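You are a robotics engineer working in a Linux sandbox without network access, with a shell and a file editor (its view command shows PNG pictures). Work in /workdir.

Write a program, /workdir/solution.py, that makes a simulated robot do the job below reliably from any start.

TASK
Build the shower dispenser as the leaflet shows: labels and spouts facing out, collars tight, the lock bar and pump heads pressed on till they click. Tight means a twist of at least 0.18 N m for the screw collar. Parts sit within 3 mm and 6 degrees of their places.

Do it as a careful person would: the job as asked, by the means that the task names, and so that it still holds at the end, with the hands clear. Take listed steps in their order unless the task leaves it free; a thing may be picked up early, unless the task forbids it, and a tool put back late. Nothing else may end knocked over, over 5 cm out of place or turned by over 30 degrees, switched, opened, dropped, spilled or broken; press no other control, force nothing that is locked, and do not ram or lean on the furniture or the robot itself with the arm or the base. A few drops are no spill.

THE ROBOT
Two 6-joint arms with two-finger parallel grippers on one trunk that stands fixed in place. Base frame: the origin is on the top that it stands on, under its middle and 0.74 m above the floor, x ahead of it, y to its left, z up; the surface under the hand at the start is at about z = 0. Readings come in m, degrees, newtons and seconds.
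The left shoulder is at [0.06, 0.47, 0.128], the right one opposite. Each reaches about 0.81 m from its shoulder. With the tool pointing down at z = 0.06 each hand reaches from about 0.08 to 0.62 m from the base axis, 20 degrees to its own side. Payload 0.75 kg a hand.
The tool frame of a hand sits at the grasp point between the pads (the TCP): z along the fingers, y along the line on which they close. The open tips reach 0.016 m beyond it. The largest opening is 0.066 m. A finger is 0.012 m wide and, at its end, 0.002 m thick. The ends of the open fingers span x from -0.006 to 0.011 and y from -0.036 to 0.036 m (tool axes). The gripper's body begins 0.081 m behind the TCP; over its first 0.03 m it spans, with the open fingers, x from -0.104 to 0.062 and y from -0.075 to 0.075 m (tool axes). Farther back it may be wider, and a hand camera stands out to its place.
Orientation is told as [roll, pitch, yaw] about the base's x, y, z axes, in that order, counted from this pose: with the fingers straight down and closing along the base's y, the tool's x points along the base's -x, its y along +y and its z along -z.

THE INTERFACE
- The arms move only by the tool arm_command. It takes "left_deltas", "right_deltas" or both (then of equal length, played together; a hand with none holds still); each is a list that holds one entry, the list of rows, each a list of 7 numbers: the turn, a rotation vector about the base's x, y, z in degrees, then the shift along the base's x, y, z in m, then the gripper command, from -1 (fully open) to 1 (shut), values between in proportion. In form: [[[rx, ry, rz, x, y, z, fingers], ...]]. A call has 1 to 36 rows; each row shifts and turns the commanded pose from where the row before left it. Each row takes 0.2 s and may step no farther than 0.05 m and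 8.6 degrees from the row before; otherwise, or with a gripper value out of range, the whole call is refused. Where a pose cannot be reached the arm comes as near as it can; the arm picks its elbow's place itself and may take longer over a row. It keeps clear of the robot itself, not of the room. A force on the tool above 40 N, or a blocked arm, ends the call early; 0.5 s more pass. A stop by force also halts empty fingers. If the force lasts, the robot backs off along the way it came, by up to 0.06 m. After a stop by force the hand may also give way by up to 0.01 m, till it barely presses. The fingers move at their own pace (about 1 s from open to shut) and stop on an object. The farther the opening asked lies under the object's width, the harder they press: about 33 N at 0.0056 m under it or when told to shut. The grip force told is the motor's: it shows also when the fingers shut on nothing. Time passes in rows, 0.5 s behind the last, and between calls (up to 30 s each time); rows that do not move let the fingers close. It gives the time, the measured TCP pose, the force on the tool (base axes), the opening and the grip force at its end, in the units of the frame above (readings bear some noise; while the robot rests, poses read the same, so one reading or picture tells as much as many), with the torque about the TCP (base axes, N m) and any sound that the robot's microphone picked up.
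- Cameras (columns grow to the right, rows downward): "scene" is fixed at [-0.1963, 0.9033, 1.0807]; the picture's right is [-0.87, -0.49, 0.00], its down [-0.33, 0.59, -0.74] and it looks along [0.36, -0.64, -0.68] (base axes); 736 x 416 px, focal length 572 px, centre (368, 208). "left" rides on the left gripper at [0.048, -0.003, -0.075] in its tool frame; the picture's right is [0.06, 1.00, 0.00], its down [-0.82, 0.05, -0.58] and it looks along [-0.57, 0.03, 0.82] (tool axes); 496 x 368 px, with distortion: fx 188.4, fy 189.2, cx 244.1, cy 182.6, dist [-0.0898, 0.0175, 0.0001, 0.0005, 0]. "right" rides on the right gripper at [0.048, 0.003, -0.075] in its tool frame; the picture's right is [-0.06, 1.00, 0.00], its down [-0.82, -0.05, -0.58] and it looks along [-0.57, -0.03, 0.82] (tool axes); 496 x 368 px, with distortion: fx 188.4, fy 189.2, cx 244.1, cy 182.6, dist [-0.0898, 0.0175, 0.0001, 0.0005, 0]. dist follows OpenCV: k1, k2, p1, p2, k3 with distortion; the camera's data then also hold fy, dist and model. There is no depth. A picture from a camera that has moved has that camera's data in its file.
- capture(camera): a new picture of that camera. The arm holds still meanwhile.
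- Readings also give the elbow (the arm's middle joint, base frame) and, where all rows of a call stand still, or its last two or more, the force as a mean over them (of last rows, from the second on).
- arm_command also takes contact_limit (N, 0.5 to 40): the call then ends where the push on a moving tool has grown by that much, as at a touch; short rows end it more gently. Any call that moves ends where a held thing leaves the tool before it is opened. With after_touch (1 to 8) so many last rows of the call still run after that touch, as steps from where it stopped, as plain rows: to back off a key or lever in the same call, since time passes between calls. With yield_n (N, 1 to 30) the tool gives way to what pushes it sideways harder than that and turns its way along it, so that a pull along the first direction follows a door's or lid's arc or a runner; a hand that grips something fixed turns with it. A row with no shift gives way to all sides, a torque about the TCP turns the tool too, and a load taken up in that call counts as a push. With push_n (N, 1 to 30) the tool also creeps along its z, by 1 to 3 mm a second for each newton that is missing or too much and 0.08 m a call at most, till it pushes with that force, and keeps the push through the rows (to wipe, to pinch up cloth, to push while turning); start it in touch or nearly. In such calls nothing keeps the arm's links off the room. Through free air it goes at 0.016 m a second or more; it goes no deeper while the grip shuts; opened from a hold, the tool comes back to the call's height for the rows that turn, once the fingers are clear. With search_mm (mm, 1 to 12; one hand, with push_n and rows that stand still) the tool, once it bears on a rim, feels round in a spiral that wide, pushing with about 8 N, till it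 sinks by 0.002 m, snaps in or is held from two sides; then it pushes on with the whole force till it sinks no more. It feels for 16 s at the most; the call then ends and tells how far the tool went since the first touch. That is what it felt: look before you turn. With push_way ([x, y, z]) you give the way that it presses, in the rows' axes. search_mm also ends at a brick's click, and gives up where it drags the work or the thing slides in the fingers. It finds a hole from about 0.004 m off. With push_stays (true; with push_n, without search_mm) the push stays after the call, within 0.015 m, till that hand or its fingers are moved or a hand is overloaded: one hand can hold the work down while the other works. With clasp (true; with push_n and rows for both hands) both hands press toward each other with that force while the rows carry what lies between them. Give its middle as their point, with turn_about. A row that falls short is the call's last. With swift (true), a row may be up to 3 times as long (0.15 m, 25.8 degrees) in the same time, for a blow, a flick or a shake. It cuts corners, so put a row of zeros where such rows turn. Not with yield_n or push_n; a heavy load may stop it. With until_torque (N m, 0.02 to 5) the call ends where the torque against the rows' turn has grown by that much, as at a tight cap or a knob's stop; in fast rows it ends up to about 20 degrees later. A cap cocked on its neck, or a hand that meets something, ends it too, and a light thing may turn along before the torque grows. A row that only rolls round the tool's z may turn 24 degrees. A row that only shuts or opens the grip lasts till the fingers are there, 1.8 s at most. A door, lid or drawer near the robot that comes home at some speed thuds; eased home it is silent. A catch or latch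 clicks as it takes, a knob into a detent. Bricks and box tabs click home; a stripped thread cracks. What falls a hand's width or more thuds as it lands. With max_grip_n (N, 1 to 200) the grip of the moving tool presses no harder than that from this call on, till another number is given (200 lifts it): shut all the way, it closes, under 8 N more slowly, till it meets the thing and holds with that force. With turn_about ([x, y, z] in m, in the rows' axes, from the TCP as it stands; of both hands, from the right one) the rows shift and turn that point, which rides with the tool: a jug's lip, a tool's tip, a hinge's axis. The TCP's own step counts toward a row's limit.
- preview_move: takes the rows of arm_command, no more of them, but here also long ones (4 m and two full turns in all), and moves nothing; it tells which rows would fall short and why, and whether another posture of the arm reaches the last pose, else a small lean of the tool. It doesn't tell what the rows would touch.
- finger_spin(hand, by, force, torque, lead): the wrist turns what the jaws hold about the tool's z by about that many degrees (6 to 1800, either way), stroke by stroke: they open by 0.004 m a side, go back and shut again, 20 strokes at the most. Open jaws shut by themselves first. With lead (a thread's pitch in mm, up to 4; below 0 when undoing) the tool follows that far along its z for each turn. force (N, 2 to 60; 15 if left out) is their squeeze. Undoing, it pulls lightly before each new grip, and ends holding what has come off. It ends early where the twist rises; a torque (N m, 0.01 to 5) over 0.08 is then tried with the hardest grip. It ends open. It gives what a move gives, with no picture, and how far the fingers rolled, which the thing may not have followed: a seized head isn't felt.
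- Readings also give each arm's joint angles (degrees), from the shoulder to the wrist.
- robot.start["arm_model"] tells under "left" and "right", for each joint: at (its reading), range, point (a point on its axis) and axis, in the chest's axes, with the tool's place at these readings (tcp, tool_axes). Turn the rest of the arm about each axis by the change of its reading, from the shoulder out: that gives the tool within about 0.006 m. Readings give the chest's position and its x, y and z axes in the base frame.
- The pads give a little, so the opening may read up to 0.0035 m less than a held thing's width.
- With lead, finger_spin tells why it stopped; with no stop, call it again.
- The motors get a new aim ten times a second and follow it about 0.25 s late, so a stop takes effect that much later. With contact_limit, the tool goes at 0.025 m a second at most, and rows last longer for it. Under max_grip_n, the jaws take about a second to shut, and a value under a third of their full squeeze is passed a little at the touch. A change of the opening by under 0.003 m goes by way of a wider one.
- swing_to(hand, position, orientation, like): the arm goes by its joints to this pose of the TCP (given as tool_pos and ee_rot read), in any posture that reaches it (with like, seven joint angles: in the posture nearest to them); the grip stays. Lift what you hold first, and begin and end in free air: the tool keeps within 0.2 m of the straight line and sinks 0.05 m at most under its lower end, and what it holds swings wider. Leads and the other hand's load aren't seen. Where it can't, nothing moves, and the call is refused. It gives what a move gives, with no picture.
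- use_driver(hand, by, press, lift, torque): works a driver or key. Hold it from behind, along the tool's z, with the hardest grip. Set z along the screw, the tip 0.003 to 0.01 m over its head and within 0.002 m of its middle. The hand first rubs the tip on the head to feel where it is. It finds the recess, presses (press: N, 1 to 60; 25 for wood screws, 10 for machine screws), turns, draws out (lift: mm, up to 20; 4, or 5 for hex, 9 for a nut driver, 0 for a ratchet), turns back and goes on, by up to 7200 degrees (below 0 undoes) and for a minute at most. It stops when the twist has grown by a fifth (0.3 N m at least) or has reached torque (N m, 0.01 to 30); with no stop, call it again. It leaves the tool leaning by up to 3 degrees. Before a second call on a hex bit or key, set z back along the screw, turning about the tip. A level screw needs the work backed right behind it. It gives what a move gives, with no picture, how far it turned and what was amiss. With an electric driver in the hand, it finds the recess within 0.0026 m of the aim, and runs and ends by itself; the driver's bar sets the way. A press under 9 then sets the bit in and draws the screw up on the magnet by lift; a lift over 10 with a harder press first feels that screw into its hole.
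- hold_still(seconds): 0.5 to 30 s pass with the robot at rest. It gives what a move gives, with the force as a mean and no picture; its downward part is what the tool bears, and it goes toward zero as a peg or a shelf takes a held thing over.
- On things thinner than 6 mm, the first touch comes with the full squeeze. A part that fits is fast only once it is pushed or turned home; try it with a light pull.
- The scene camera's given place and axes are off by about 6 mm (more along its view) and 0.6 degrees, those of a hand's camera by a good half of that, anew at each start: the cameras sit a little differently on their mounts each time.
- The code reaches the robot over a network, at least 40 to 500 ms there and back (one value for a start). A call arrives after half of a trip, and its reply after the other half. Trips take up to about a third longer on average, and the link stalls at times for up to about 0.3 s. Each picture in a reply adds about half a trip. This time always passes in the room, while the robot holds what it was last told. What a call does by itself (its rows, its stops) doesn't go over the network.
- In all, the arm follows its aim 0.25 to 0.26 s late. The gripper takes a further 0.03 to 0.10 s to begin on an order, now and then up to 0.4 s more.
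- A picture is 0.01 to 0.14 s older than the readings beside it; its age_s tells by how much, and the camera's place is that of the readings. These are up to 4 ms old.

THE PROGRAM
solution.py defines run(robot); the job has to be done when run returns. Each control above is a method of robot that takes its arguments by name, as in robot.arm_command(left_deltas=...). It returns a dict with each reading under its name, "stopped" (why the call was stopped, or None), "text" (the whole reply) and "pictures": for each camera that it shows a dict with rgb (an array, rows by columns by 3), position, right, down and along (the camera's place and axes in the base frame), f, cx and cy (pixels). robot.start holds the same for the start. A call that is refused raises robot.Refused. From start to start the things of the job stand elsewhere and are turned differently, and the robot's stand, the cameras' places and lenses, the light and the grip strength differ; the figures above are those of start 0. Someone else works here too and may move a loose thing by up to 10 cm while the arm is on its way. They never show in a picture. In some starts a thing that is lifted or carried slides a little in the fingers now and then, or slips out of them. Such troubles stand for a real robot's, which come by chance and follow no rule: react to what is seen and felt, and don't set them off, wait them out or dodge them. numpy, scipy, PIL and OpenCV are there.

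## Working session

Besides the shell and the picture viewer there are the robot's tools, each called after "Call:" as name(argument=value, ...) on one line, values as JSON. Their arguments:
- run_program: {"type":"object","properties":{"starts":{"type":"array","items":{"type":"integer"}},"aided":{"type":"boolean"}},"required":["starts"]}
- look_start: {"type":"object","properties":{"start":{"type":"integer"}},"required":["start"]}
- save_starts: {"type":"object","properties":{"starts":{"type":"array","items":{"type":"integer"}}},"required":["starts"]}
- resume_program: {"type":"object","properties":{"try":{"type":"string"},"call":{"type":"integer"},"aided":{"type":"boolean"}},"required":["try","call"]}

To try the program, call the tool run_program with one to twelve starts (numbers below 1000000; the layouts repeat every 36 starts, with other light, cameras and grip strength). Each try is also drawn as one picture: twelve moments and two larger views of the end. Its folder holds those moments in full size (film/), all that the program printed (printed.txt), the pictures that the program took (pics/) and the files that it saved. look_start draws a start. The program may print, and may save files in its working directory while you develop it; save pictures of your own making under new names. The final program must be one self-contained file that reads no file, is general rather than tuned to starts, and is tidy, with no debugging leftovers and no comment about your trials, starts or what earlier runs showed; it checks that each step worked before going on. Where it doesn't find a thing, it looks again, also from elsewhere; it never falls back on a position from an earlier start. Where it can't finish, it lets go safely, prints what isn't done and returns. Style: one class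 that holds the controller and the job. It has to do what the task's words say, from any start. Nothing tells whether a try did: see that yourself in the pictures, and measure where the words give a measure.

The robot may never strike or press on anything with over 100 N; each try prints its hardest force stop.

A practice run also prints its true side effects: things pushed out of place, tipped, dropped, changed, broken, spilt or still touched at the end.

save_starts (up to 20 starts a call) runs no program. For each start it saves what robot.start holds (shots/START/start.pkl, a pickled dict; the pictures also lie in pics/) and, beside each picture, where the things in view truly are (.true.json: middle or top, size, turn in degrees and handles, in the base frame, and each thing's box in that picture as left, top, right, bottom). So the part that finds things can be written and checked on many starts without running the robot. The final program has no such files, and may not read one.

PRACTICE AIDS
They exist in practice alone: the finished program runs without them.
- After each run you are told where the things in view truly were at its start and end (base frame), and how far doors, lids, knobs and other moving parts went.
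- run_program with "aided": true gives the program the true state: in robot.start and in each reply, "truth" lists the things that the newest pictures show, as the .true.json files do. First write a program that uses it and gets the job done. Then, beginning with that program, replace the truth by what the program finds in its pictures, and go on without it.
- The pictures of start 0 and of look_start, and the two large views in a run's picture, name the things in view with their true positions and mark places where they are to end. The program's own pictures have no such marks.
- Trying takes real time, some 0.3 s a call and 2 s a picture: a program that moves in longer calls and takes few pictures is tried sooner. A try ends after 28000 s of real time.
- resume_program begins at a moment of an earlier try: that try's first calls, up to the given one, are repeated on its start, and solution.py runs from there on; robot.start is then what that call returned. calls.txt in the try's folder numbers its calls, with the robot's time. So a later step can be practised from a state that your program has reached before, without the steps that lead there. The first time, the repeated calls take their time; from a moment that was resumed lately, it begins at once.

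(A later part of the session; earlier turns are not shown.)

```bash
cd /workdir; cat src/a_geo.py src/b_shape.py
```

```text
"""Builds the shower dispenser: bottles, dip-tube pumps, collars, lock bar and pump heads.

Lengths are in metres and angles in radians. Poses are 4x4 matrices in the base frame.
"""
from functools import partial
from types import SimpleNamespace as Record

import cv2
import numpy as np
from scipy.sparse.csgraph import dijkstra
from scipy.spatial.transform import Rotation

DEG = np.pi / 180
UP = np.array([0.0, 0.0, 1.0])
SIDE = {"left": 1, "right": -1}


# ---------------------------------------------------------------- geometry

def unit(v):
    v = np.asarray(v, float)
    return v / np.maximum(np.linalg.norm(v, axis=-1, keepdims=True), 1e-12)


def turn(axis, angle):
    """Rotation matrices about the x, y or z axis (0, 1, 2)."""
    angle = np.asarray(angle, float)
    i, j = (axis + 1) % 3, (axis + 2) % 3
    out = np.zeros(angle.shape + (3, 3))
    out[..., axis, axis] = 1
    out[..., i, i] = out[..., j, j] = np.cos(angle)
    out[..., j, i] = np.sin(angle)
    out[..., i, j] = -np.sin(angle)
    return out


def rotation(vector):
    return cv2.Rodrigues(np.asarray(vector, float))[0]


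def rotvec(matrix):
    return Rotation.from_matrix(matrix).as_rotvec()


def frame(position=(0, 0, 0), axes=np.eye(3)):
    position, axes = np.asarray(position, float), np.asarray(axes, float)
    out = np.zeros(np.broadcast_shapes(position.shape[:-1], axes.shape[:-2]) + (4, 4))
    out[..., :3, :3], out[..., :3, 3], out[..., 3, 3] = axes, position, 1
    return out


def upright(position, yaw=0.0):
    return frame(position, turn(2, yaw))


def inverse(pose):
    axes = np.swapaxes(pose[..., :3, :3], -1, -2)
    return frame(-(axes @ pose[..., :3, 3:])[..., 0], axes)


def carry(pose, points):
    """Points given in the frame of a pose, in the frame that the pose is given in."""
    return np.asarray(points, float) @ np.swapaxes(pose[..., :3, :3], -1, -2) + (
        pose[:3, 3] if pose.ndim == 2 else pose[..., None, :3, 3])


def nudged(pose, step):
    """A pose turned by step[:3] about its own origin and shifted by step[3:], in base axes."""
    return frame(pose[:3, 3] + step[3:], rotation(step[:3]) @ pose[:3, :3])


def step_between(start, end):
    return np.r_[rotvec(end[:3, :3] @ start[:3, :3].T), end[:3, 3] - start[:3, 3]]


def shifted(pose, shift):
    return frame(pose[..., :3, 3] + shift, pose[..., :3, :3])


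def raised(pose, height):
    return shifted(pose, UP * height)


def yaw_of(pose):
    return np.arctan2(pose[1, 0], pose[0, 0])


def lean_of(pose):
    return np.arccos(np.clip(pose[2, 2], -1, 1))


def wrapped(angle, period=2 * np.pi):
    return (angle + period / 2) % period - period / 2


def apart(a, b):
    """Horizontal distance between two poses."""
    return float(np.linalg.norm(a[:2, 3] - b[:2, 3]))


# -------------------------------------------------------------- kinematics

SHOULDER = {hand: np.array([0.06, 0.47 * side, 0.128]) for hand, side in SIDE.items()}
UPPER_ARM, UPPER_BEND, FOREARM, HAND = 0.30594, 11.31 * DEG, 0.3, 0.2
JOINT_LOW = np.array([-165, -95, 27, -165, 14, -168]) * DEG
JOINT_HIGH = np.array([165, 66, 170, 165, 121, 168]) * DEG
MIRROR = {hand: np.array([-side, 1, 1, -side, 1, -side]) for hand, side in SIDE.items()}
TOOL_DOWN = np.diag([-1.0, 1.0, -1.0])
WRIST_TO_TOOL = turn(1, 90 * DEG)
CAMERA_MOUNT = {
    "left": frame((0.0478, -0.0029, -0.076), rotation(np.array([-28.0, -26.47, 83.63]) * DEG)),
    "right": frame((0.048, 0.0027, -0.076), rotation(np.array([-26.83, -28.53, 90.22]) * DEG)),
}


def tool_at(position, yaw=0.0, lean=0.0):
    """Tool pose: fingers down, leant about their closing line (camera side down), then turned."""
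    return frame(position, turn(2, yaw) @ turn(1, -np.asarray(lean)) @ TOOL_DOWN)


def arm_chain(hand, joints):
    """Elbow, wrist and tool pose for joint angles of shape (..., 6)."""
    heading, shoulder, elbow, twist, bend, roll = np.moveaxis(np.asarray(joints, float), -1, 0)
    base = turn(2, heading)
    elbow_at = SHOULDER[hand] + UPPER_ARM * (base @ turn(1, shoulder + UPPER_BEND))[..., 2]
    forearm = base @ turn(1, shoulder + elbow - 90 * DEG)
    wrist_at = elbow_at + FOREARM * forearm[..., 0]
    axes = forearm @ turn(0, twist) @ turn(1, bend) @ turn(0, roll) @ WRIST_TO_TOOL
    return elbow_at, wrist_at, frame(wrist_at + HAND * axes[..., 2], axes)


def tool_pose(hand, joints):
    return arm_chain(hand, joints)[2]


def joints_for(hand, pose):
    """Joint angles for tool poses; poses beyond reach give a stretched, out-of-range elbow."""
    reach = pose[..., :3, 3] - HAND * pose[..., :3, 2] - SHOULDER[hand]
    heading = np.arctan2(reach[..., 1], reach[..., 0])
    span = np.linalg.norm(reach, axis=-1)
    at_shoulder = np.arccos(np.clip((UPPER_ARM ** 2 + span ** 2 - FOREARM ** 2) / (2 * UPPER_ARM * span), -1, 1))
    at_elbow = np.arccos(np.clip((UPPER_ARM ** 2 + FOREARM ** 2 - span ** 2) / (2 * UPPER_ARM * FOREARM), -1, 1))
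    shoulder = np.arccos(reach[..., 2] / span) - at_shoulder - UPPER_BEND
    elbow = np.pi - at_elbow + UPPER_BEND
    forearm = turn(2, heading) @ turn(1, shoulder + elbow - 90 * DEG)
    wrist = np.swapaxes(forearm, -1, -2) @ pose[..., :3, :3] @ WRIST_TO_TOOL.T
    twist = np.arctan2(wrist[..., 1, 0], -wrist[..., 2, 0])
    bend = np.arccos(np.clip(wrist[..., 0, 0], -1, 1))
    roll = np.arctan2(wrist[..., 0, 1], wrist[..., 0, 2])
    return np.stack([heading, shoulder, elbow, twist, bend, roll], -1)


def joint_margin(joints):
    return np.minimum(joints - JOINT_LOW, JOINT_HIGH - joints).min(-1)


def joint_slack(hand, joints):
    """By how much the joints' aim must lead them before they move down, and before they move up."""
    elbow, wrist, tool = arm_chain(hand, joints)
    load = 0.6 * wrist + 0.4 * tool[..., :3, 3]
    high = np.broadcast_to([0.17, -0.05, -0.05, 0.17, 0.27, 0.15], np.shape(joints))
    low = -np.array(high)
    low[..., 1] = -3.7 * np.linalg.norm((load - SHOULDER[hand])[..., :2], axis=-1)
    low[..., 2] = -0.25 - 2.7 * np.linalg.norm((load - elbow)[..., :2], axis=-1)
    return low * DEG, high * DEG


def spaced(hand, corners, shift, angle):
    """Joint angles along straight lines between corners, in steps that move the tool no more than this."""
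    dense = np.vstack([np.linspace(a, b, 24, endpoint=False) for a, b in zip(corners, corners[1:])] + [corners[-1]])
    poses = tool_pose(hand, dense)
    turns = np.linalg.norm(rotvec(poses[1:, :3, :3] @ np.swapaxes(poses[:-1, :3, :3], 1, 2)), axis=1)
    shifts = np.linalg.norm(np.diff(poses[:, :3, 3], axis=0), axis=1)
    length = np.r_[0, np.cumsum(np.maximum(shifts / shift, turns / angle) + 1e-9)]
    marks = np.linspace(0, length[-1], int(np.ceil(length[-1])) + 1)
    return np.stack([np.interp(marks, length, column) for column in dense.T], -1)


# ------------------------------------------------------------------ shapes
# An edge sample is: point, direction, outward normal, radius of the rod that it is the
# silhouette of, and contrast (1: lighter inside, -1: darker inside, 0: either).
# A solid is: centre, half sizes, and 1 for a cylinder about z or 0 for a box.

def samples(points, direction, outward, radius, contrast):
    count = len(points)
    return np.c_[points, np.broadcast_to(direction, (count, 3)), np.broadcast_to(outward, (count, 3)),
                 np.broadcast_to(radius, count), np.full(count, contrast)]


def between(a, b, count):
    a, b = np.asarray(a, float), np.asarray(b, float)
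    return a + np.multiply.outer((np.arange(count) + 0.5) / count, b - a)


def circle(z, radius, count, x=0.0, y=0.0, arc=(0, 2 * np.pi)):
    angle = between(*arc, count)
    return np.c_[x + radius * np.cos(angle), y + radius * np.sin(angle), np.full(count, z)]


def lattice(xs, ys, zs):
    return np.stack(np.meshgrid(xs, ys, zs, indexing="ij"), -1).reshape(-1, 3).astype(float)


def line(a, b, count, outward=(0, 0, 0), contrast=0):
    return samples(between(a, b, count), unit(np.subtract(b, a)), outward, 0, contrast)


def ring(z, radius, count, contrast=0, x=0.0, y=0.0, arc=(0, 2 * np.pi)):
    outward = circle(0, 1, count, arc=arc)
    return samples(circle(z, radius, count, x, y, arc), np.cross(UP, outward), outward, 0, contrast)


def rod(a, b, radius, count, contrast=0):
    return np.vstack([samples(between(a, b, count), unit(np.subtract(b, a)), (0, 0, 0), side * radius, contrast)
                      for side in (-1, 1)])


def torus(z, radius, thickness, count, arc):
    """The outline of a rounded rim."""
    return samples(circle(z, radius - thickness, count, arc=arc), np.cross(UP, circle(0, 1, count, arc=arc)), (0, 0, 0), thickness, 0)


def rectangle(x, y, z, along_x, along_y, contrast=0, shift=0.0):
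    return np.vstack(
        [line((-x, shift + k * y, z), (x, shift + k * y, z), along_x, (0, k, 0), contrast) for k in (-1, 1)]
        + [line((k * x, shift - y, z), (k * x, shift + y, z), along_y, (k, 0, 0), contrast) for k in (-1, 1)])


def block(half_x, half_y, bottom, top, x=0.0, y=0.0):
    return [x, y, (bottom + top) / 2, half_x, half_y, (top - bottom) / 2, 0]


def cylinder(radius, bottom, top, x=0.0, y=0.0):
    return [x, y, (bottom + top) / 2, radius, radius, (top - bottom) / 2, 1]


def shape(edges, solids, probes=(), core=None, period=0.0, yaws=1, cell=0.005, places=400):
    """probes: (points, colour, weight) that a search tests, at so many yaws, on a grid of this cell;
    core: probes that hold at any yaw, and pick so many places; period: the span of the yaws."""
    solids = np.array(solids, float).reshape(-1, 7)
    hulls = [solid[:3] + solid[3:6] * (np.r_[circle(-1, 1.08, 8), circle(1, 1.08, 8)] if solid[6]
                                       else lattice([-1, 1], [-1, 1], [-1, 1])) for solid in solids]
    return Record(edges=np.vstack([np.zeros((0, 11)), *edges]), solids=solids, hulls=hulls, probes=probes, core=core,
                  period=period, yaws=yaws, cell=cell, places=places)


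BAY_PITCH, POST_Y, POST_TOP, PIN_TOP, CRADLE_FLOOR, CRADLE_RIM = 0.068, 0.12, 0.1335, 0.149, 0.007, 0.045


def cradle_shape():
    edges = [rectangle(0.0396, 0.1347, 0.007, 8, 24)]
    solids = [block(0.0396, 0.1347, 0, 0.007)]
    for k in (-1, 1):
        edges += [line((k * 0.0307, -0.1, CRADLE_RIM), (k * 0.0307, 0.1, CRADLE_RIM), 20, (k, 0, 0), 1),
                  line((k * 0.0272, -0.1, CRADLE_RIM), (k * 0.0272, 0.1, CRADLE_RIM), 20, (-k, 0, 0), 1),
                  line((-0.025, k * 0.0951, CRADLE_RIM), (0.025, k * 0.0951, CRADLE_RIM), 8, (0, -k, 0), 1),
                  rectangle(0.025, 0.0069, CRADLE_RIM, 8, 0, 1, k * 0.034),
                  line((-0.0116, k * 0.1566, 0.0036), (0.0116, k * 0.1566, 0.0036), 4, (0, k, 0)),
                  rectangle(0.0116, 0.009, 0.0036, 0, 3, 0, k * 0.147),
                  rod((0, k * POST_Y, 0.05), (0, k * POST_Y, POST_TOP), 0.0069, 10),
                  ring(POST_TOP, 0.0069, 10, 1, y=k * POST_Y),
                  rod((0, k * POST_Y, 0.1355), (0, k * POST_Y, 0.146), 0.003, 3)]
        solids += [block(0.00175, 0.1026, 0, CRADLE_RIM, x=k * 0.02895),
                   block(0.0307, 0.00375, 0, CRADLE_RIM, y=k * 0.09885),
                   block(0.0307, 0.0069, 0, CRADLE_RIM, y=k * 0.034),
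                   cylinder(0.0069, 0, POST_TOP, y=k * POST_Y), cylinder(0.003, POST_TOP, PIN_TOP, y=k * POST_Y)]
    probes = [(lattice([-0.03, 0, 0.03], np.linspace(-0.125, 0.125, 7), [0.007]), "plain", 1),
              (np.r_[lattice([-0.058, 0.058], np.linspace(-0.13, 0.13, 7), [0.007]),
                     lattice([-0.028, 0.028], [-0.15, 0.15], [0.007])], "table", 1)]
    return shape(edges, solids, probes, [(circle(0.007, 0.015, 3), "plain", 1)], np.pi, 45, 0.006, 1500)


BOTTLE_TOP, BOTTLE_HALF, NECK_RADIUS = 0.141, 0.0248, 0.0128
RACK_TOP, RACK_PITCH, TUBE_END, PUMP_TOP = 0.136, 0.06, -0.125, 0.04
COLLAR_RADIUS, COLLAR_TOP, HEAD_TOP, BAR_THICKNESS, REST_TOP = 0.0172, 0.0185, 0.022, 0.006, 0.014
THREAD_START, THREAD_PITCH, HEAD_SEAT = -0.005, 0.003, 0.027


def bottle_shape(colour):
    """Origin: the middle of its foot. The label is on its -x face."""
    inner = BOTTLE_HALF - 0.005
    edges = [rod((x, y, 0.01), (x, y, 0.118), 0.005, 10) for x in (-inner, inner) for y in (-inner, inner)]
    edges += [ring(BOTTLE_TOP, 0.0102, 16, -1), rod((0, 0, 0.127), (0, 0, 0.139), NECK_RADIUS, 2)]
    for k in (-1, 1):
        edges += [line((-inner, k * BOTTLE_HALF, z), (inner, k * BOTTLE_HALF, z), 5, (0, k, 0)) for z in (0.0027, 0.1217)]
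        edges += [line((k * BOTTLE_HALF, -inner, z), (k * BOTTLE_HALF, inner, z), 5, (k, 0, 0)) for z in (0.0027, 0.1217)]
    solids = [block(BOTTLE_HALF, inner, 0.0027, 0.1217), block(inner, BOTTLE_HALF, 0.0027, 0.1217),
              block(0.0232, 0.0232, 0, 0.1235), cylinder(NECK_RADIUS, 0.12, BOTTLE_TOP - 0.001)]
    corners = [-0.02, 0.02]
    probes = [(lattice(corners, corners, [0.12]), colour, 2), (lattice(corners, corners, [0.02, 0.07]), colour, 1),
              (circle(0.135, 0.008, 3), colour, 0.5), (circle(0.125, 0.048, 8), "not " + colour, 1)]
    return shape(edges, solids, probes, [(circle(0.12, 0.018, 5), colour, 2), (lattice([0], [0], [0.02, 0.07]), colour, 1)], np.pi / 2, 6)


def pump_shape(capped=False):
    """Origin: the underside of its flange. capped: as it looks under its tight collar."""
    edges = [rod((0, 0, 0.008), (0, 0, 0.02), 0.0069, 4), ring(0.021, 0.0068, 14),
             rod((0, 0, 0.025), (0, 0, 0.038), 0.0038, 3), ring(PUMP_TOP, 0.0027, 8)]
    solids = [cylinder(0.0067, 0, 0.0208), cylinder(0.0038, 0, PUMP_TOP - 0.0005), cylinder(0.0133, 0, 0.003),
              cylinder(0.0084, -0.026, 0), cylinder(0.0031, TUBE_END, 0)]
    if capped:
        edges += [ring(0.0065, 0.0073, 14, 1), ring(0.0065, COLLAR_RADIUS, 20)]
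        solids += [cylinder(0.017, -0.011, 0.0065)]
    else:
        edges += [ring(0.003, 0.0133, 20), ring(0, 0.0133, 16, 1), rod((0, 0, -0.004), (0, 0, -0.024), 0.0084, 3, 1),
                  rod((0, 0, -0.04), (0, 0, -0.12), 0.0031, 8, 1), ring(TUBE_END, 0.0031, 8, 1)]
    probes = [(np.r_[circle(0.003, 0.009, 6), between((0, 0, 0.01), (0, 0, 0.04), 3)], "pale", 1),
              (circle(0.003, 0.02, 8), "not pale", 1)]
    return shape(edges, solids, probes, probes, cell=0.003, places=3000)


def rack_shape():
    edges = [rectangle(0.02, 0.095, RACK_TOP, 4, 16)]
    edges += [line((x, y, 0.005), (x, y, 0.13), 6) for x in (-0.02, 0.02) for y in (-0.095, 0.095)]
    solids = [block(0.02, 0.095, RACK_TOP - 0.008, RACK_TOP)] + [block(0.02, 0.00475, 0, RACK_TOP, y=y) for y in (-0.09025, 0.09025)]
    probes = [(lattice([-0.014, 0.014], [-0.088, -0.03, 0.03, 0.088], [RACK_TOP]), "wood", 2),
              (lattice([-0.012, 0.012], [-0.09, 0.09], [0.02, 0.07]), "wood", 1),
              (lattice([-0.04, 0.04], [-0.06, 0, 0.06], [RACK_TOP]), "not wood", 1)]
    return shape(edges, solids, probes, [(circle(RACK_TOP, 0.018, 6), "wood", 1), (circle(RACK_TOP, 0.006, 3), "pale", 1)], np.pi, 45, 0.004, 400)


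def collar_shape():
    edges = [ring(COLLAR_TOP - 0.0007, COLLAR_RADIUS, 30, -1), ring(0.002, COLLAR_RADIUS, 30, -1),
             rod((0, 0, 0.003), (0, 0, 0.017), COLLAR_RADIUS, 3, -1)]
    probes = [(circle(0.014, 0.0125, 8), "dark", 1), (circle(0.009, 0.028, 12), "not dark", 1)]
    return shape(edges, [cylinder(COLLAR_RADIUS, 0.002, COLLAR_TOP - 0.0007)], probes, probes, cell=0.004, places=6000)


def head_shape():
    """Origin: the middle of its underside. The spout points along -x."""
    edges = [torus(0.0193, 0.0126, 0.0016, 32, (-2.75, 2.75)), rod((0, 0, 0.002), (0, 0, 0.015), 0.0109, 3),
             ring(0.0003, 0.0109, 20), rod((-0.014, 0, 0.018), (-0.036, 0, 0.018), 0.0032, 9),
             line((-0.0371, -0.002, 0.0188), (-0.0371, 0.002, 0.0188), 2, (-1, 0, 0))]
    solids = [cylinder(0.0109, 0, 0.019), cylinder(0.012, 0.0183, 0.0203), cylinder(0.009, 0.019, HEAD_TOP),
              block(0.0135, 0.0024, 0.0156, 0.0204, x=-0.0235)]
    probes = [(np.r_[circle(0.018, 0.007, 6), [(0, 0, 0.006)]], "pale", 1),
              (between((-0.016, 0, 0.018), (-0.036, 0, 0.018), 4), "pale", 0.6),
              (np.r_[circle(0.012, 0.023, 8, arc=(-2.4, 2.4)), lattice([-0.03], [-0.012, 0.012], [0.018])], "table", 1)]
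    return shape(edges, solids, probes, [(circle(0.018, 0.007, 4), "pale", 1), (circle(0.012, 0.023, 6), "table", 1)], 2 * np.pi, 24, 0.004, 800)


def bar_shape():
    """Origin: the middle of its underside."""
    edges = [rectangle(0.027, 0.132, z, 5, 20) for z in (0.0005, BAR_THICKNESS)]
    edges += [ring(z, 0.0195, 16, y=k * BAY_PITCH) for k in (-1, 0, 1) for z in (BAR_THICKNESS,)]
    edges += [ring(BAR_THICKNESS, 0.0038, 6, y=k * POST_Y) for k in (-1, 1)]
    solids = [block(0.00375, 0.132, 0, BAR_THICKNESS, x=k * 0.02325) for k in (-1, 1)]
    solids += [block(0.027, half, 0, BAR_THICKNESS, y=k * y) for k in (-1, 1) for half, y in ((0.0145, 0.034), (0.0143, 0.1018))]
    probes = [(np.r_[lattice([-0.018, 0.018], [-0.122, -0.1, -0.034, 0.034, 0.1, 0.122], [0.005]),
                     lattice([-0.023, 0.023], [-0.068, 0, 0.068], [0.005])], "plain", 1),
              (np.r_[lattice([-0.04, 0.04], np.linspace(-0.12, 0.12, 5), [0.003]),
                     lattice([-0.015, 0.015], [-0.146, 0.146], [0.003])], "not plain", 0.8),
              (lattice([-0.008, 0.008], [-0.068, 0, 0.068], [0.005]), "not plain", 0.4)]
    return shape(edges, solids, probes, [(circle(0.005, 0.023, 8), "plain", 1), (circle(0.005, 0.008, 4), "not plain", 1)], np.pi, 60, 0.004, 500)


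def rest_shape():
    """The low wooden trestle on the table."""
    edges = [rectangle(0.0055, 0.09, 0.01, 0, 10)] + [rectangle(0.035, 0.004, REST_TOP, 6, 1, 0, y) for y in (-0.098, 0.098)]
    solids = [block(0.0055, 0.1, 0, 0.01)] + [block(0.035, 0.004, 0, REST_TOP, y=y) for y in (-0.098, 0.098)]
    probes = [(lattice([0], np.linspace(-0.09, 0.09, 7), [0.008]), "wood", 1),
              (lattice([-0.028, -0.015, 0.015, 0.028], [-0.098, 0.098], [0.01]), "wood", 1),
              (lattice([-0.022, 0.022], [-0.12, -0.07, 0, 0.07, 0.12], [0.008]), "not wood", 1)]
    return shape(edges, solids, probes, [(circle(0.008, 0, 1), "wood", 1)], np.pi, 45, 0.004, 300)


def leaflet_shape():
    """A tent card that faces along -x."""
    foot, top, half = np.array([-0.0964, 0, 0.005]), np.array([0.053, 0, 0.262]), np.array([0, 0.21, 0])
    edges = [line(foot - half, foot + half, 30, (-1, 0, 0), 1), line(top - half, top + half, 10, (1, 0, 1), 1)]
    edges += [line(foot + k * half, top + k * half, 20, (0, k, 0), 1) for k in (-1, 1)]
    solids = [block((0.096 - x) / 2, 0.21, 0, z, x=(0.096 + x) / 2)
              for (x, _, _), (_, _, z) in zip(between(foot, top, 8) - (0.004, 0, 0), between(foot, top, 8) + 0.012 * UP)]
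    face = between(foot, top, 12)
    probes = [(shifted(frame(face[[0, 3, 7]])[:, None], between(-1.1 * half, 1.1 * half, 5))[..., :3, 3].reshape(-1, 3), "pale", 1),
              (lattice([-0.12], np.linspace(-0.2, 0.2, 7), [0]), "table", 1),
              (np.r_[face[:2] + 1.12 * half, face[:2] - 1.12 * half], "table", 0.7)]
    return shape(edges, solids, probes, [(circle(0.15, 0.03, 4), "pale", 1), (circle(0, 0.14, 4), "table", 0.5)], 75 * DEG, 15, 0.012, 2000)


def finger_shape(opening):
    """The outlines of the two fingers as their camera sees them, in the tool frame."""
    edges = []
    for k in (-1, 1):
        at = np.array([0, k * opening / 2, 0]) + FINGER_OUTLINE * (1, k, 1)
        edges += [line(at[0], at[1], 14, (0, 0, 1), -1), line(at[2], at[3], 14, (0, -k, 0), -1)]
    return shape(edges, [])


FINGER_OUTLINE = np.array([(7.5, 1.0, 17.4), (16.2, 17.0, -23.2), (-0.8, -0.5, 15.4), (-16.8, 3.8, -31.6)]) / 1000
FINGER_PARTS = [np.array(corners) / 1000 for corners in (
    [(7.5, 0, 17.4), (-0.8, -0.5, 15.4), (7.5, 1.5, 17.4), (-0.8, 1.5, 15.4),
     (19, 4.8, -38), (19, 23, -38), (-23.7, 5.7, -52), (-23.7, 23, -52)],
    [(24, 5, -42), (24, 24, -42), (-23.7, 5.7, -52), (-23.7, 24, -52),
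     (21, 6, -73), (21, 24, -73), (-18, 6, -73), (-18, 24, -73)])]


# ------------------------------------------------------------------ solids

def gather(things):
    """The solids of some things, with the poses that take base points into each one's frame."""
    poses = [thing.pose @ frame(thing.shape.solids[:, :3]) for thing in things]
    solids = np.vstack([np.zeros((0, 7))] + [thing.shape.solids for thing in things])
    return Record(into=inverse(np.concatenate([np.zeros((0, 4, 4))] + poses)),
                  half=solids[:, None, 3:6], round=solids[:, None, 6] > 0)


def distance_to(solids, points):
    """Signed distance from each point to the nearest solid."""
    local = carry(solids.into, points)
    over = np.abs(local) - solids.half
    radial = np.hypot(local[..., 0], local[..., 1]) - solids.half[..., 0]
    over[..., 0] = np.where(solids.round, radial, over[..., 0])
    over[..., 1] = np.where(solids.round, -1, over[..., 1])
    outside = np.maximum(over, 0)
    gap = np.sqrt(np.einsum("snk,snk->sn", outside, outside))
    gap += np.minimum(np.maximum(np.maximum(over[..., 0], over[..., 1]), over[..., 2]), 0)
    return gap.min(0, initial=1.0)


def hidden_by(solids, eye, points, skin=0.0004):
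    """Which points a solid hides from the eye."""
    start = carry(solids.into, eye[None])
    way = carry(solids.into, points) - start
    way[np.abs(way) < 1e-9] = 1e-9
    half = solids.half - skin
    a, b = (-half - start) / way, (half - start) / way
    enter, leave = np.minimum(a, b).max(-1), np.maximum(a, b).min(-1)
    square, mixed = (way[..., :2] ** 2).sum(-1), (way[..., :2] * start[..., :2]).sum(-1)
    root = np.sqrt(np.maximum(mixed ** 2 - square * ((start[..., :2] ** 2).sum(-1) - half[..., 0] ** 2), 0))
    enter = np.where(solids.round, np.maximum(enter, (-mixed - root) / square), enter)
    leave = np.where(solids.round, np.minimum(leave, (-mixed + root) / square), leave)
    return ((enter < leave) & (enter < 1) & (leave > 0)).any(0)
```

```bash
cd /workdir; cat src/c_vis.py
```

```text
# ---------------------------------------------------------------- pictures

def project(view, points):
    local = (points - view.pose[:3, 3]) @ view.pose[:3, :3]
    depth = np.maximum(local[..., 2], 1e-3)
    x, y = local[..., 0] / depth, local[..., 1] / depth
    square = np.minimum(x * x + y * y, 6)
    k1, k2, p1, p2 = view.dist[:4]
    gain = 1 + square * (k1 + k2 * square) + 2 * (p1 * y + p2 * x)
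    return np.stack([(x * gain + p2 * square) * view.focal[0] + view.centre[0],
                     (y * gain + p1 * square) * view.focal[1] + view.centre[1]], -1)


def read_map(image, pixels):
    """Values of a one-channel map at pixels; its border row stands for all that lies outside."""
    rows, columns = image.shape
    return image[np.clip(pixels[..., 1] + 0.5, 0, rows - 1).astype(np.intp),
                 np.clip(pixels[..., 0] + 0.5, 0, columns - 1).astype(np.intp)]


def paint_hull(view, mask, corners):
    """Marks what a convex body covers in a picture."""
    local = (corners - view.pose[:3, 3]) @ view.pose[:3, :3]
    if (local[:, 2] < 0.003).all():
        return
    if (local[:, 2] < 0.003).any():
        local = between(np.repeat(local, len(local), 0), np.tile(local, (len(local), 1)), 12).reshape(-1, 3)
        local = local[local[:, 2] > 0.003]
    if len(local) < 3:
        return
    hull = cv2.convexHull((local[:, :2] / local[:, 2:]).astype(np.float32))[:, 0]
    rim = np.swapaxes(between(hull, np.roll(hull, -1, 0), 16), 0, 1).reshape(-1, 2)
    pixels = project(view, carry(view.pose, np.c_[rim, np.ones(len(rim))]))
    cv2.fillPoly(mask, [np.clip(pixels, -5000, 5000).round().astype(np.int32)], 1)


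def finger_mask(view):
    """Pixels that the fingers or the picture's border spoil."""
    mask = np.zeros(view.image.shape[:2], np.uint8)
    for side in (-1, 1):
        for corners in FINGER_PARTS:
            paint_hull(view, mask, carry(view.tool, corners * (1, side, 1) + (0, side * view.opening / 2, 0)))
    mask = cv2.dilate(mask, np.ones((5, 5)))
    mask[:3] = mask[-12:] = mask[:, :3] = mask[:, -3:] = 1
    return mask


def cover_mask(view, things):
    """Pixels that the fingers or some known things take up."""
    mask = np.zeros_like(view.mask)
    for thing in things:
        for corners in thing.shape.hulls:
            paint_hull(view, mask, carry(thing.pose, corners))
    return cv2.dilate(mask, np.ones((5, 5))) | view.mask


def log_colours(image):
    return np.log(cv2.GaussianBlur(image, (0, 0), 0.8) + 10)


def table_colour(image):
    """Log colour of the bluish table, from the part of a picture above the fingers."""
    colours = log_colours(image)[:135:2, 40:-40:2].reshape(-1, 3)
    warmth = colours[:, 0] - colours[:, 2]
    return np.median(colours[warmth < np.quantile(warmth, 0.5)], 0)


def ramp(value, low, high):
    return np.clip((value - low) / (high - low), 0, 1)


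def colour_maps(image, table):
    """How well each pixel (0 to 1) fits each colour of the job, judged against the table's."""
    red, green, blue = np.moveaxis(log_colours(image) - table.astype(np.float32), -1, 0)
    warmth, greenness = red - blue, green - (red + blue) / 2
    bluish = ramp(warmth, 0.19, 0.09)
    is_green = ramp(greenness, 0.1, 0.2) * ramp(warmth, 0.4, 0.3)
    plain = (1 - bluish) * ramp(warmth, 0.68, 0.55) * (1 - is_green)
    on_table = bluish * (1 - is_green)
    light = green - np.median(green[on_table > 0.5]) if (on_table > 0.5).any() else green
    dark = ramp(light, -0.3, -0.55)
    shine = ramp(light, 0.3, 0.5) * ramp(warmth, 0.68, 0.55) * (1 - is_green)
    maps = dict(table=on_table * (1 - shine), plain=np.maximum(plain, shine), green=is_green, dark=dark * (1 - is_green),
                pale=np.maximum(plain * ramp(light, -0.6, -0.3), shine),
                wood=ramp(warmth, 0.55, 0.68) * ramp(warmth, 1.45, 1.2), orange=ramp(warmth, 0.7, 1.1))
    maps.update(warmth=warmth, light=light)
    return maps


def edge_points(edges, pose, eye):
    """Edge samples in the base frame as seen from the eye: points, directions, outward normals."""
    points, along, outward = carry(pose, edges[:, :3]), edges[:, 3:6] @ pose[:3, :3].T, edges[:, 6:9] @ pose[:3, :3].T
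    radius = edges[:, 9:10]
    sight = eye - points
    sight -= along * (sight * along).sum(1, keepdims=True)
    span = np.linalg.norm(sight, axis=1, keepdims=True) + 1e-9
    sideways = np.cross(along, sight / span) * np.sign(radius)
    sine = np.minimum(np.abs(radius) / span, 0.99)
    points = points + np.abs(radius) * (sideways * np.sqrt(1 - sine ** 2) + sight / span * sine)
    return points, along, np.where(radius != 0, sideways, outward)


def trace_edges(view, points, along, outward, contrast, reach):
    """Looks across each edge for the picture's own edge: its offset in pixels, normal and weight."""
    pixels = project(view, points)
    tangent = unit(project(view, points + along * 1e-4) - pixels)
    normal = tangent[:, ::-1] * (-1, 1)
    normal *= np.where(((project(view, points + outward * 1e-4) - pixels) * normal).sum(1) < 0, -1, 1)[:, None]
    steps = np.arange(-2 * int(reach + 2), 2 * int(reach + 2) + 1) * 0.5
    grid = (pixels[:, None, None] + steps[:, None, None] * normal[:, None, None]
            + np.array([-1.0, 0, 1])[:, None] * tangent[:, None, None]).reshape(len(pixels), -1, 2)
    profile = cv2.remap(view.image, grid.astype(np.float32), None, cv2.INTER_CUBIC, borderMode=cv2.BORDER_REPLICATE)
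    profile = profile.reshape(len(pixels), len(steps), 3, 3).mean(2)
    slope = (profile[:, 3:] + profile[:, 2:-1] - profile[:, 1:-2] - profile[:, :-3]) / 2
    steps = steps[1:-2] + 0.25
    grey = slope.mean(2)
    strength = np.hypot(np.where(contrast[:, None] == 0, grey, np.maximum(-contrast[:, None] * grey, 0)),
                        2 * np.linalg.norm(slope - grey[..., None], axis=2))
    peak = (strength[:, 1:-1] >= strength[:, :-2]) & (strength[:, 1:-1] > strength[:, 2:])
    merit = peak * np.sqrt(strength[:, 1:-1]) * np.exp(-0.5 * (steps[1:-1] / (0.6 * reach)) ** 2)
    row, best = np.arange(len(pixels)), merit.argmax(1) + 1
    before, at, after = strength[row, best - 1], strength[row, best], strength[row, best + 1]
    offset = steps[best] + 0.25 * (before - after) / np.minimum(before - 2 * at + after, -1e-6)
    weight = ramp(at, 2, 10) * (np.abs(offset) < reach) * (merit.max(1) > 0)
    return np.clip(offset, -reach, reach), normal, weight


def fit_pose(thing, views, slack, others=(), reaches=(5, 3.5, 2.5, 2, 1.5), prior=None, masked=True):
    """Fits a thing's edges to pictures, within slack (three turns, three shifts) of a prior pose.

    Gives the pose, its covariance, the number of edge samples in view and the share that fit.
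    """
    edges, pose = thing.shape.edges, thing.pose
    prior = pose if prior is None else prior
    stiffness = np.diag(1 / np.asarray(slack, float) ** 2) if np.ndim(slack) == 1 else np.linalg.inv(slack)
    blockers = gather(others)
    in_view = []
    for view in views:
        points = edge_points(edges, pose, view.pose[:3, 3])[0]
        pixels = project(view, points)
        free = read_map(view.mask, pixels) == 0 if masked else (pixels[:, 1] > 4) & (pixels[:, 1] < len(view.mask) - 4)
        if free.any():
            free[free] = ~hidden_by(blockers, view.pose[:3, 3], points[free])
        in_view.append(np.flatnonzero(free))
    seen = matched = 0
    information = stiffness
    for reach in reaches:
        information, pull = stiffness.copy(), stiffness @ step_between(pose, prior)
        own = gather([Record(shape=thing.shape, pose=pose)])
        seen = matched = 0
        for view, chosen in zip(views, in_view):
            if len(chosen) < 4:
                continue
            points, along, outward = edge_points(edges[chosen], pose, view.pose[:3, 3])
            keep = ~hidden_by(own, view.pose[:3, 3], points)
            if not keep.any():
                continue
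            points = points[keep]
            offset, normal, weight = trace_edges(view, points, along[keep], outward[keep], edges[chosen[keep], 10], reach)
            pixels = project(view, points)
            gain = ((project(view, points + 1e-5 * np.eye(3)[:, None]) - pixels) * normal).sum(-1).T / 1e-5
            slope = np.c_[np.cross(points - pose[:3, 3], gain), gain]
            trust = weight / (1 + (offset / (0.3 * reach)) ** 2)
            information += slope.T @ (slope * trust[:, None])
            pull += slope.T @ (trust * offset)
            seen += len(points)
            matched += (np.minimum(3 * weight, 1) * (np.abs(offset) < 0.8)).sum()
        pose = nudged(pose, np.linalg.solve(information, pull))
    return Record(pose=pose, spread=np.linalg.inv(information), seen=seen, match=matched / max(seen, 1))


def colour_score(views, masks, probes, poses):
    """For each pose, how well the pictures' colours agree with a shape's probes (-1 to 1)."""
    total, weights = np.zeros(len(poses)), np.full(len(poses), 0.3)
    for view, mask in zip(views, masks):
        middle = project(view, poses[:, :3, 3])
        near = np.flatnonzero((np.abs(middle - view.centre) < view.centre + 60).all(1))
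        agree, count = np.zeros(len(near)), np.zeros(len(near))
        for points, colour, weight in probes:
            pixels = project(view, carry(poses[near], points))
            free = 1 - read_map(mask, pixels)
            value = read_map(view.colours[colour.removeprefix("not ")], pixels)
            agree += weight * (free * (2 * value - 1)).mean(1) * (-1 if colour.startswith("not ") else 1)
            count += weight * free.mean(1)
        whole = sum(weight for _, _, weight in probes)
        weight = (count / whole) ** 2 * np.minimum(0.3 / np.linalg.norm(poses[near, :3, 3] - view.pose[:3, 3], axis=1), 1.5) ** 2
        total[near] += weight * agree / np.maximum(count, 1e-6)
        weights[near] += weight
    return total / weights


def search(model, views, masks, area, count, height=0.0):
    """The best-looking poses for a shape within area (x from, x to, y from, y to), with their scores."""
    cells = lattice(np.arange(area[0], area[1], model.cell), np.arange(area[2], area[3], model.cell), [height])
    for probes, most in (([(points[:1], *rest) for points, *rest in model.core], 6000), (model.core, model.places)):
        merit = colour_score(views, masks, probes, frame(cells))
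        cells = cells[np.argsort(-merit)[:min(most, (merit > -0.1).sum())]]
    poses = upright(cells[:, None], between(-model.period / 2, model.period / 2, model.yaws)).reshape(-1, 4, 4)
    scores = colour_score(views, masks, model.probes, poses)
    best = []
    while len(best) < count and scores.max(initial=0) > 0.1:
        best.append(Record(pose=poses[scores.argmax()], score=scores.max()))
        scores[np.linalg.norm(poses[:, :2, 3] - best[-1].pose[:2, 3], axis=1) < 0.02] = 0
    return best
```

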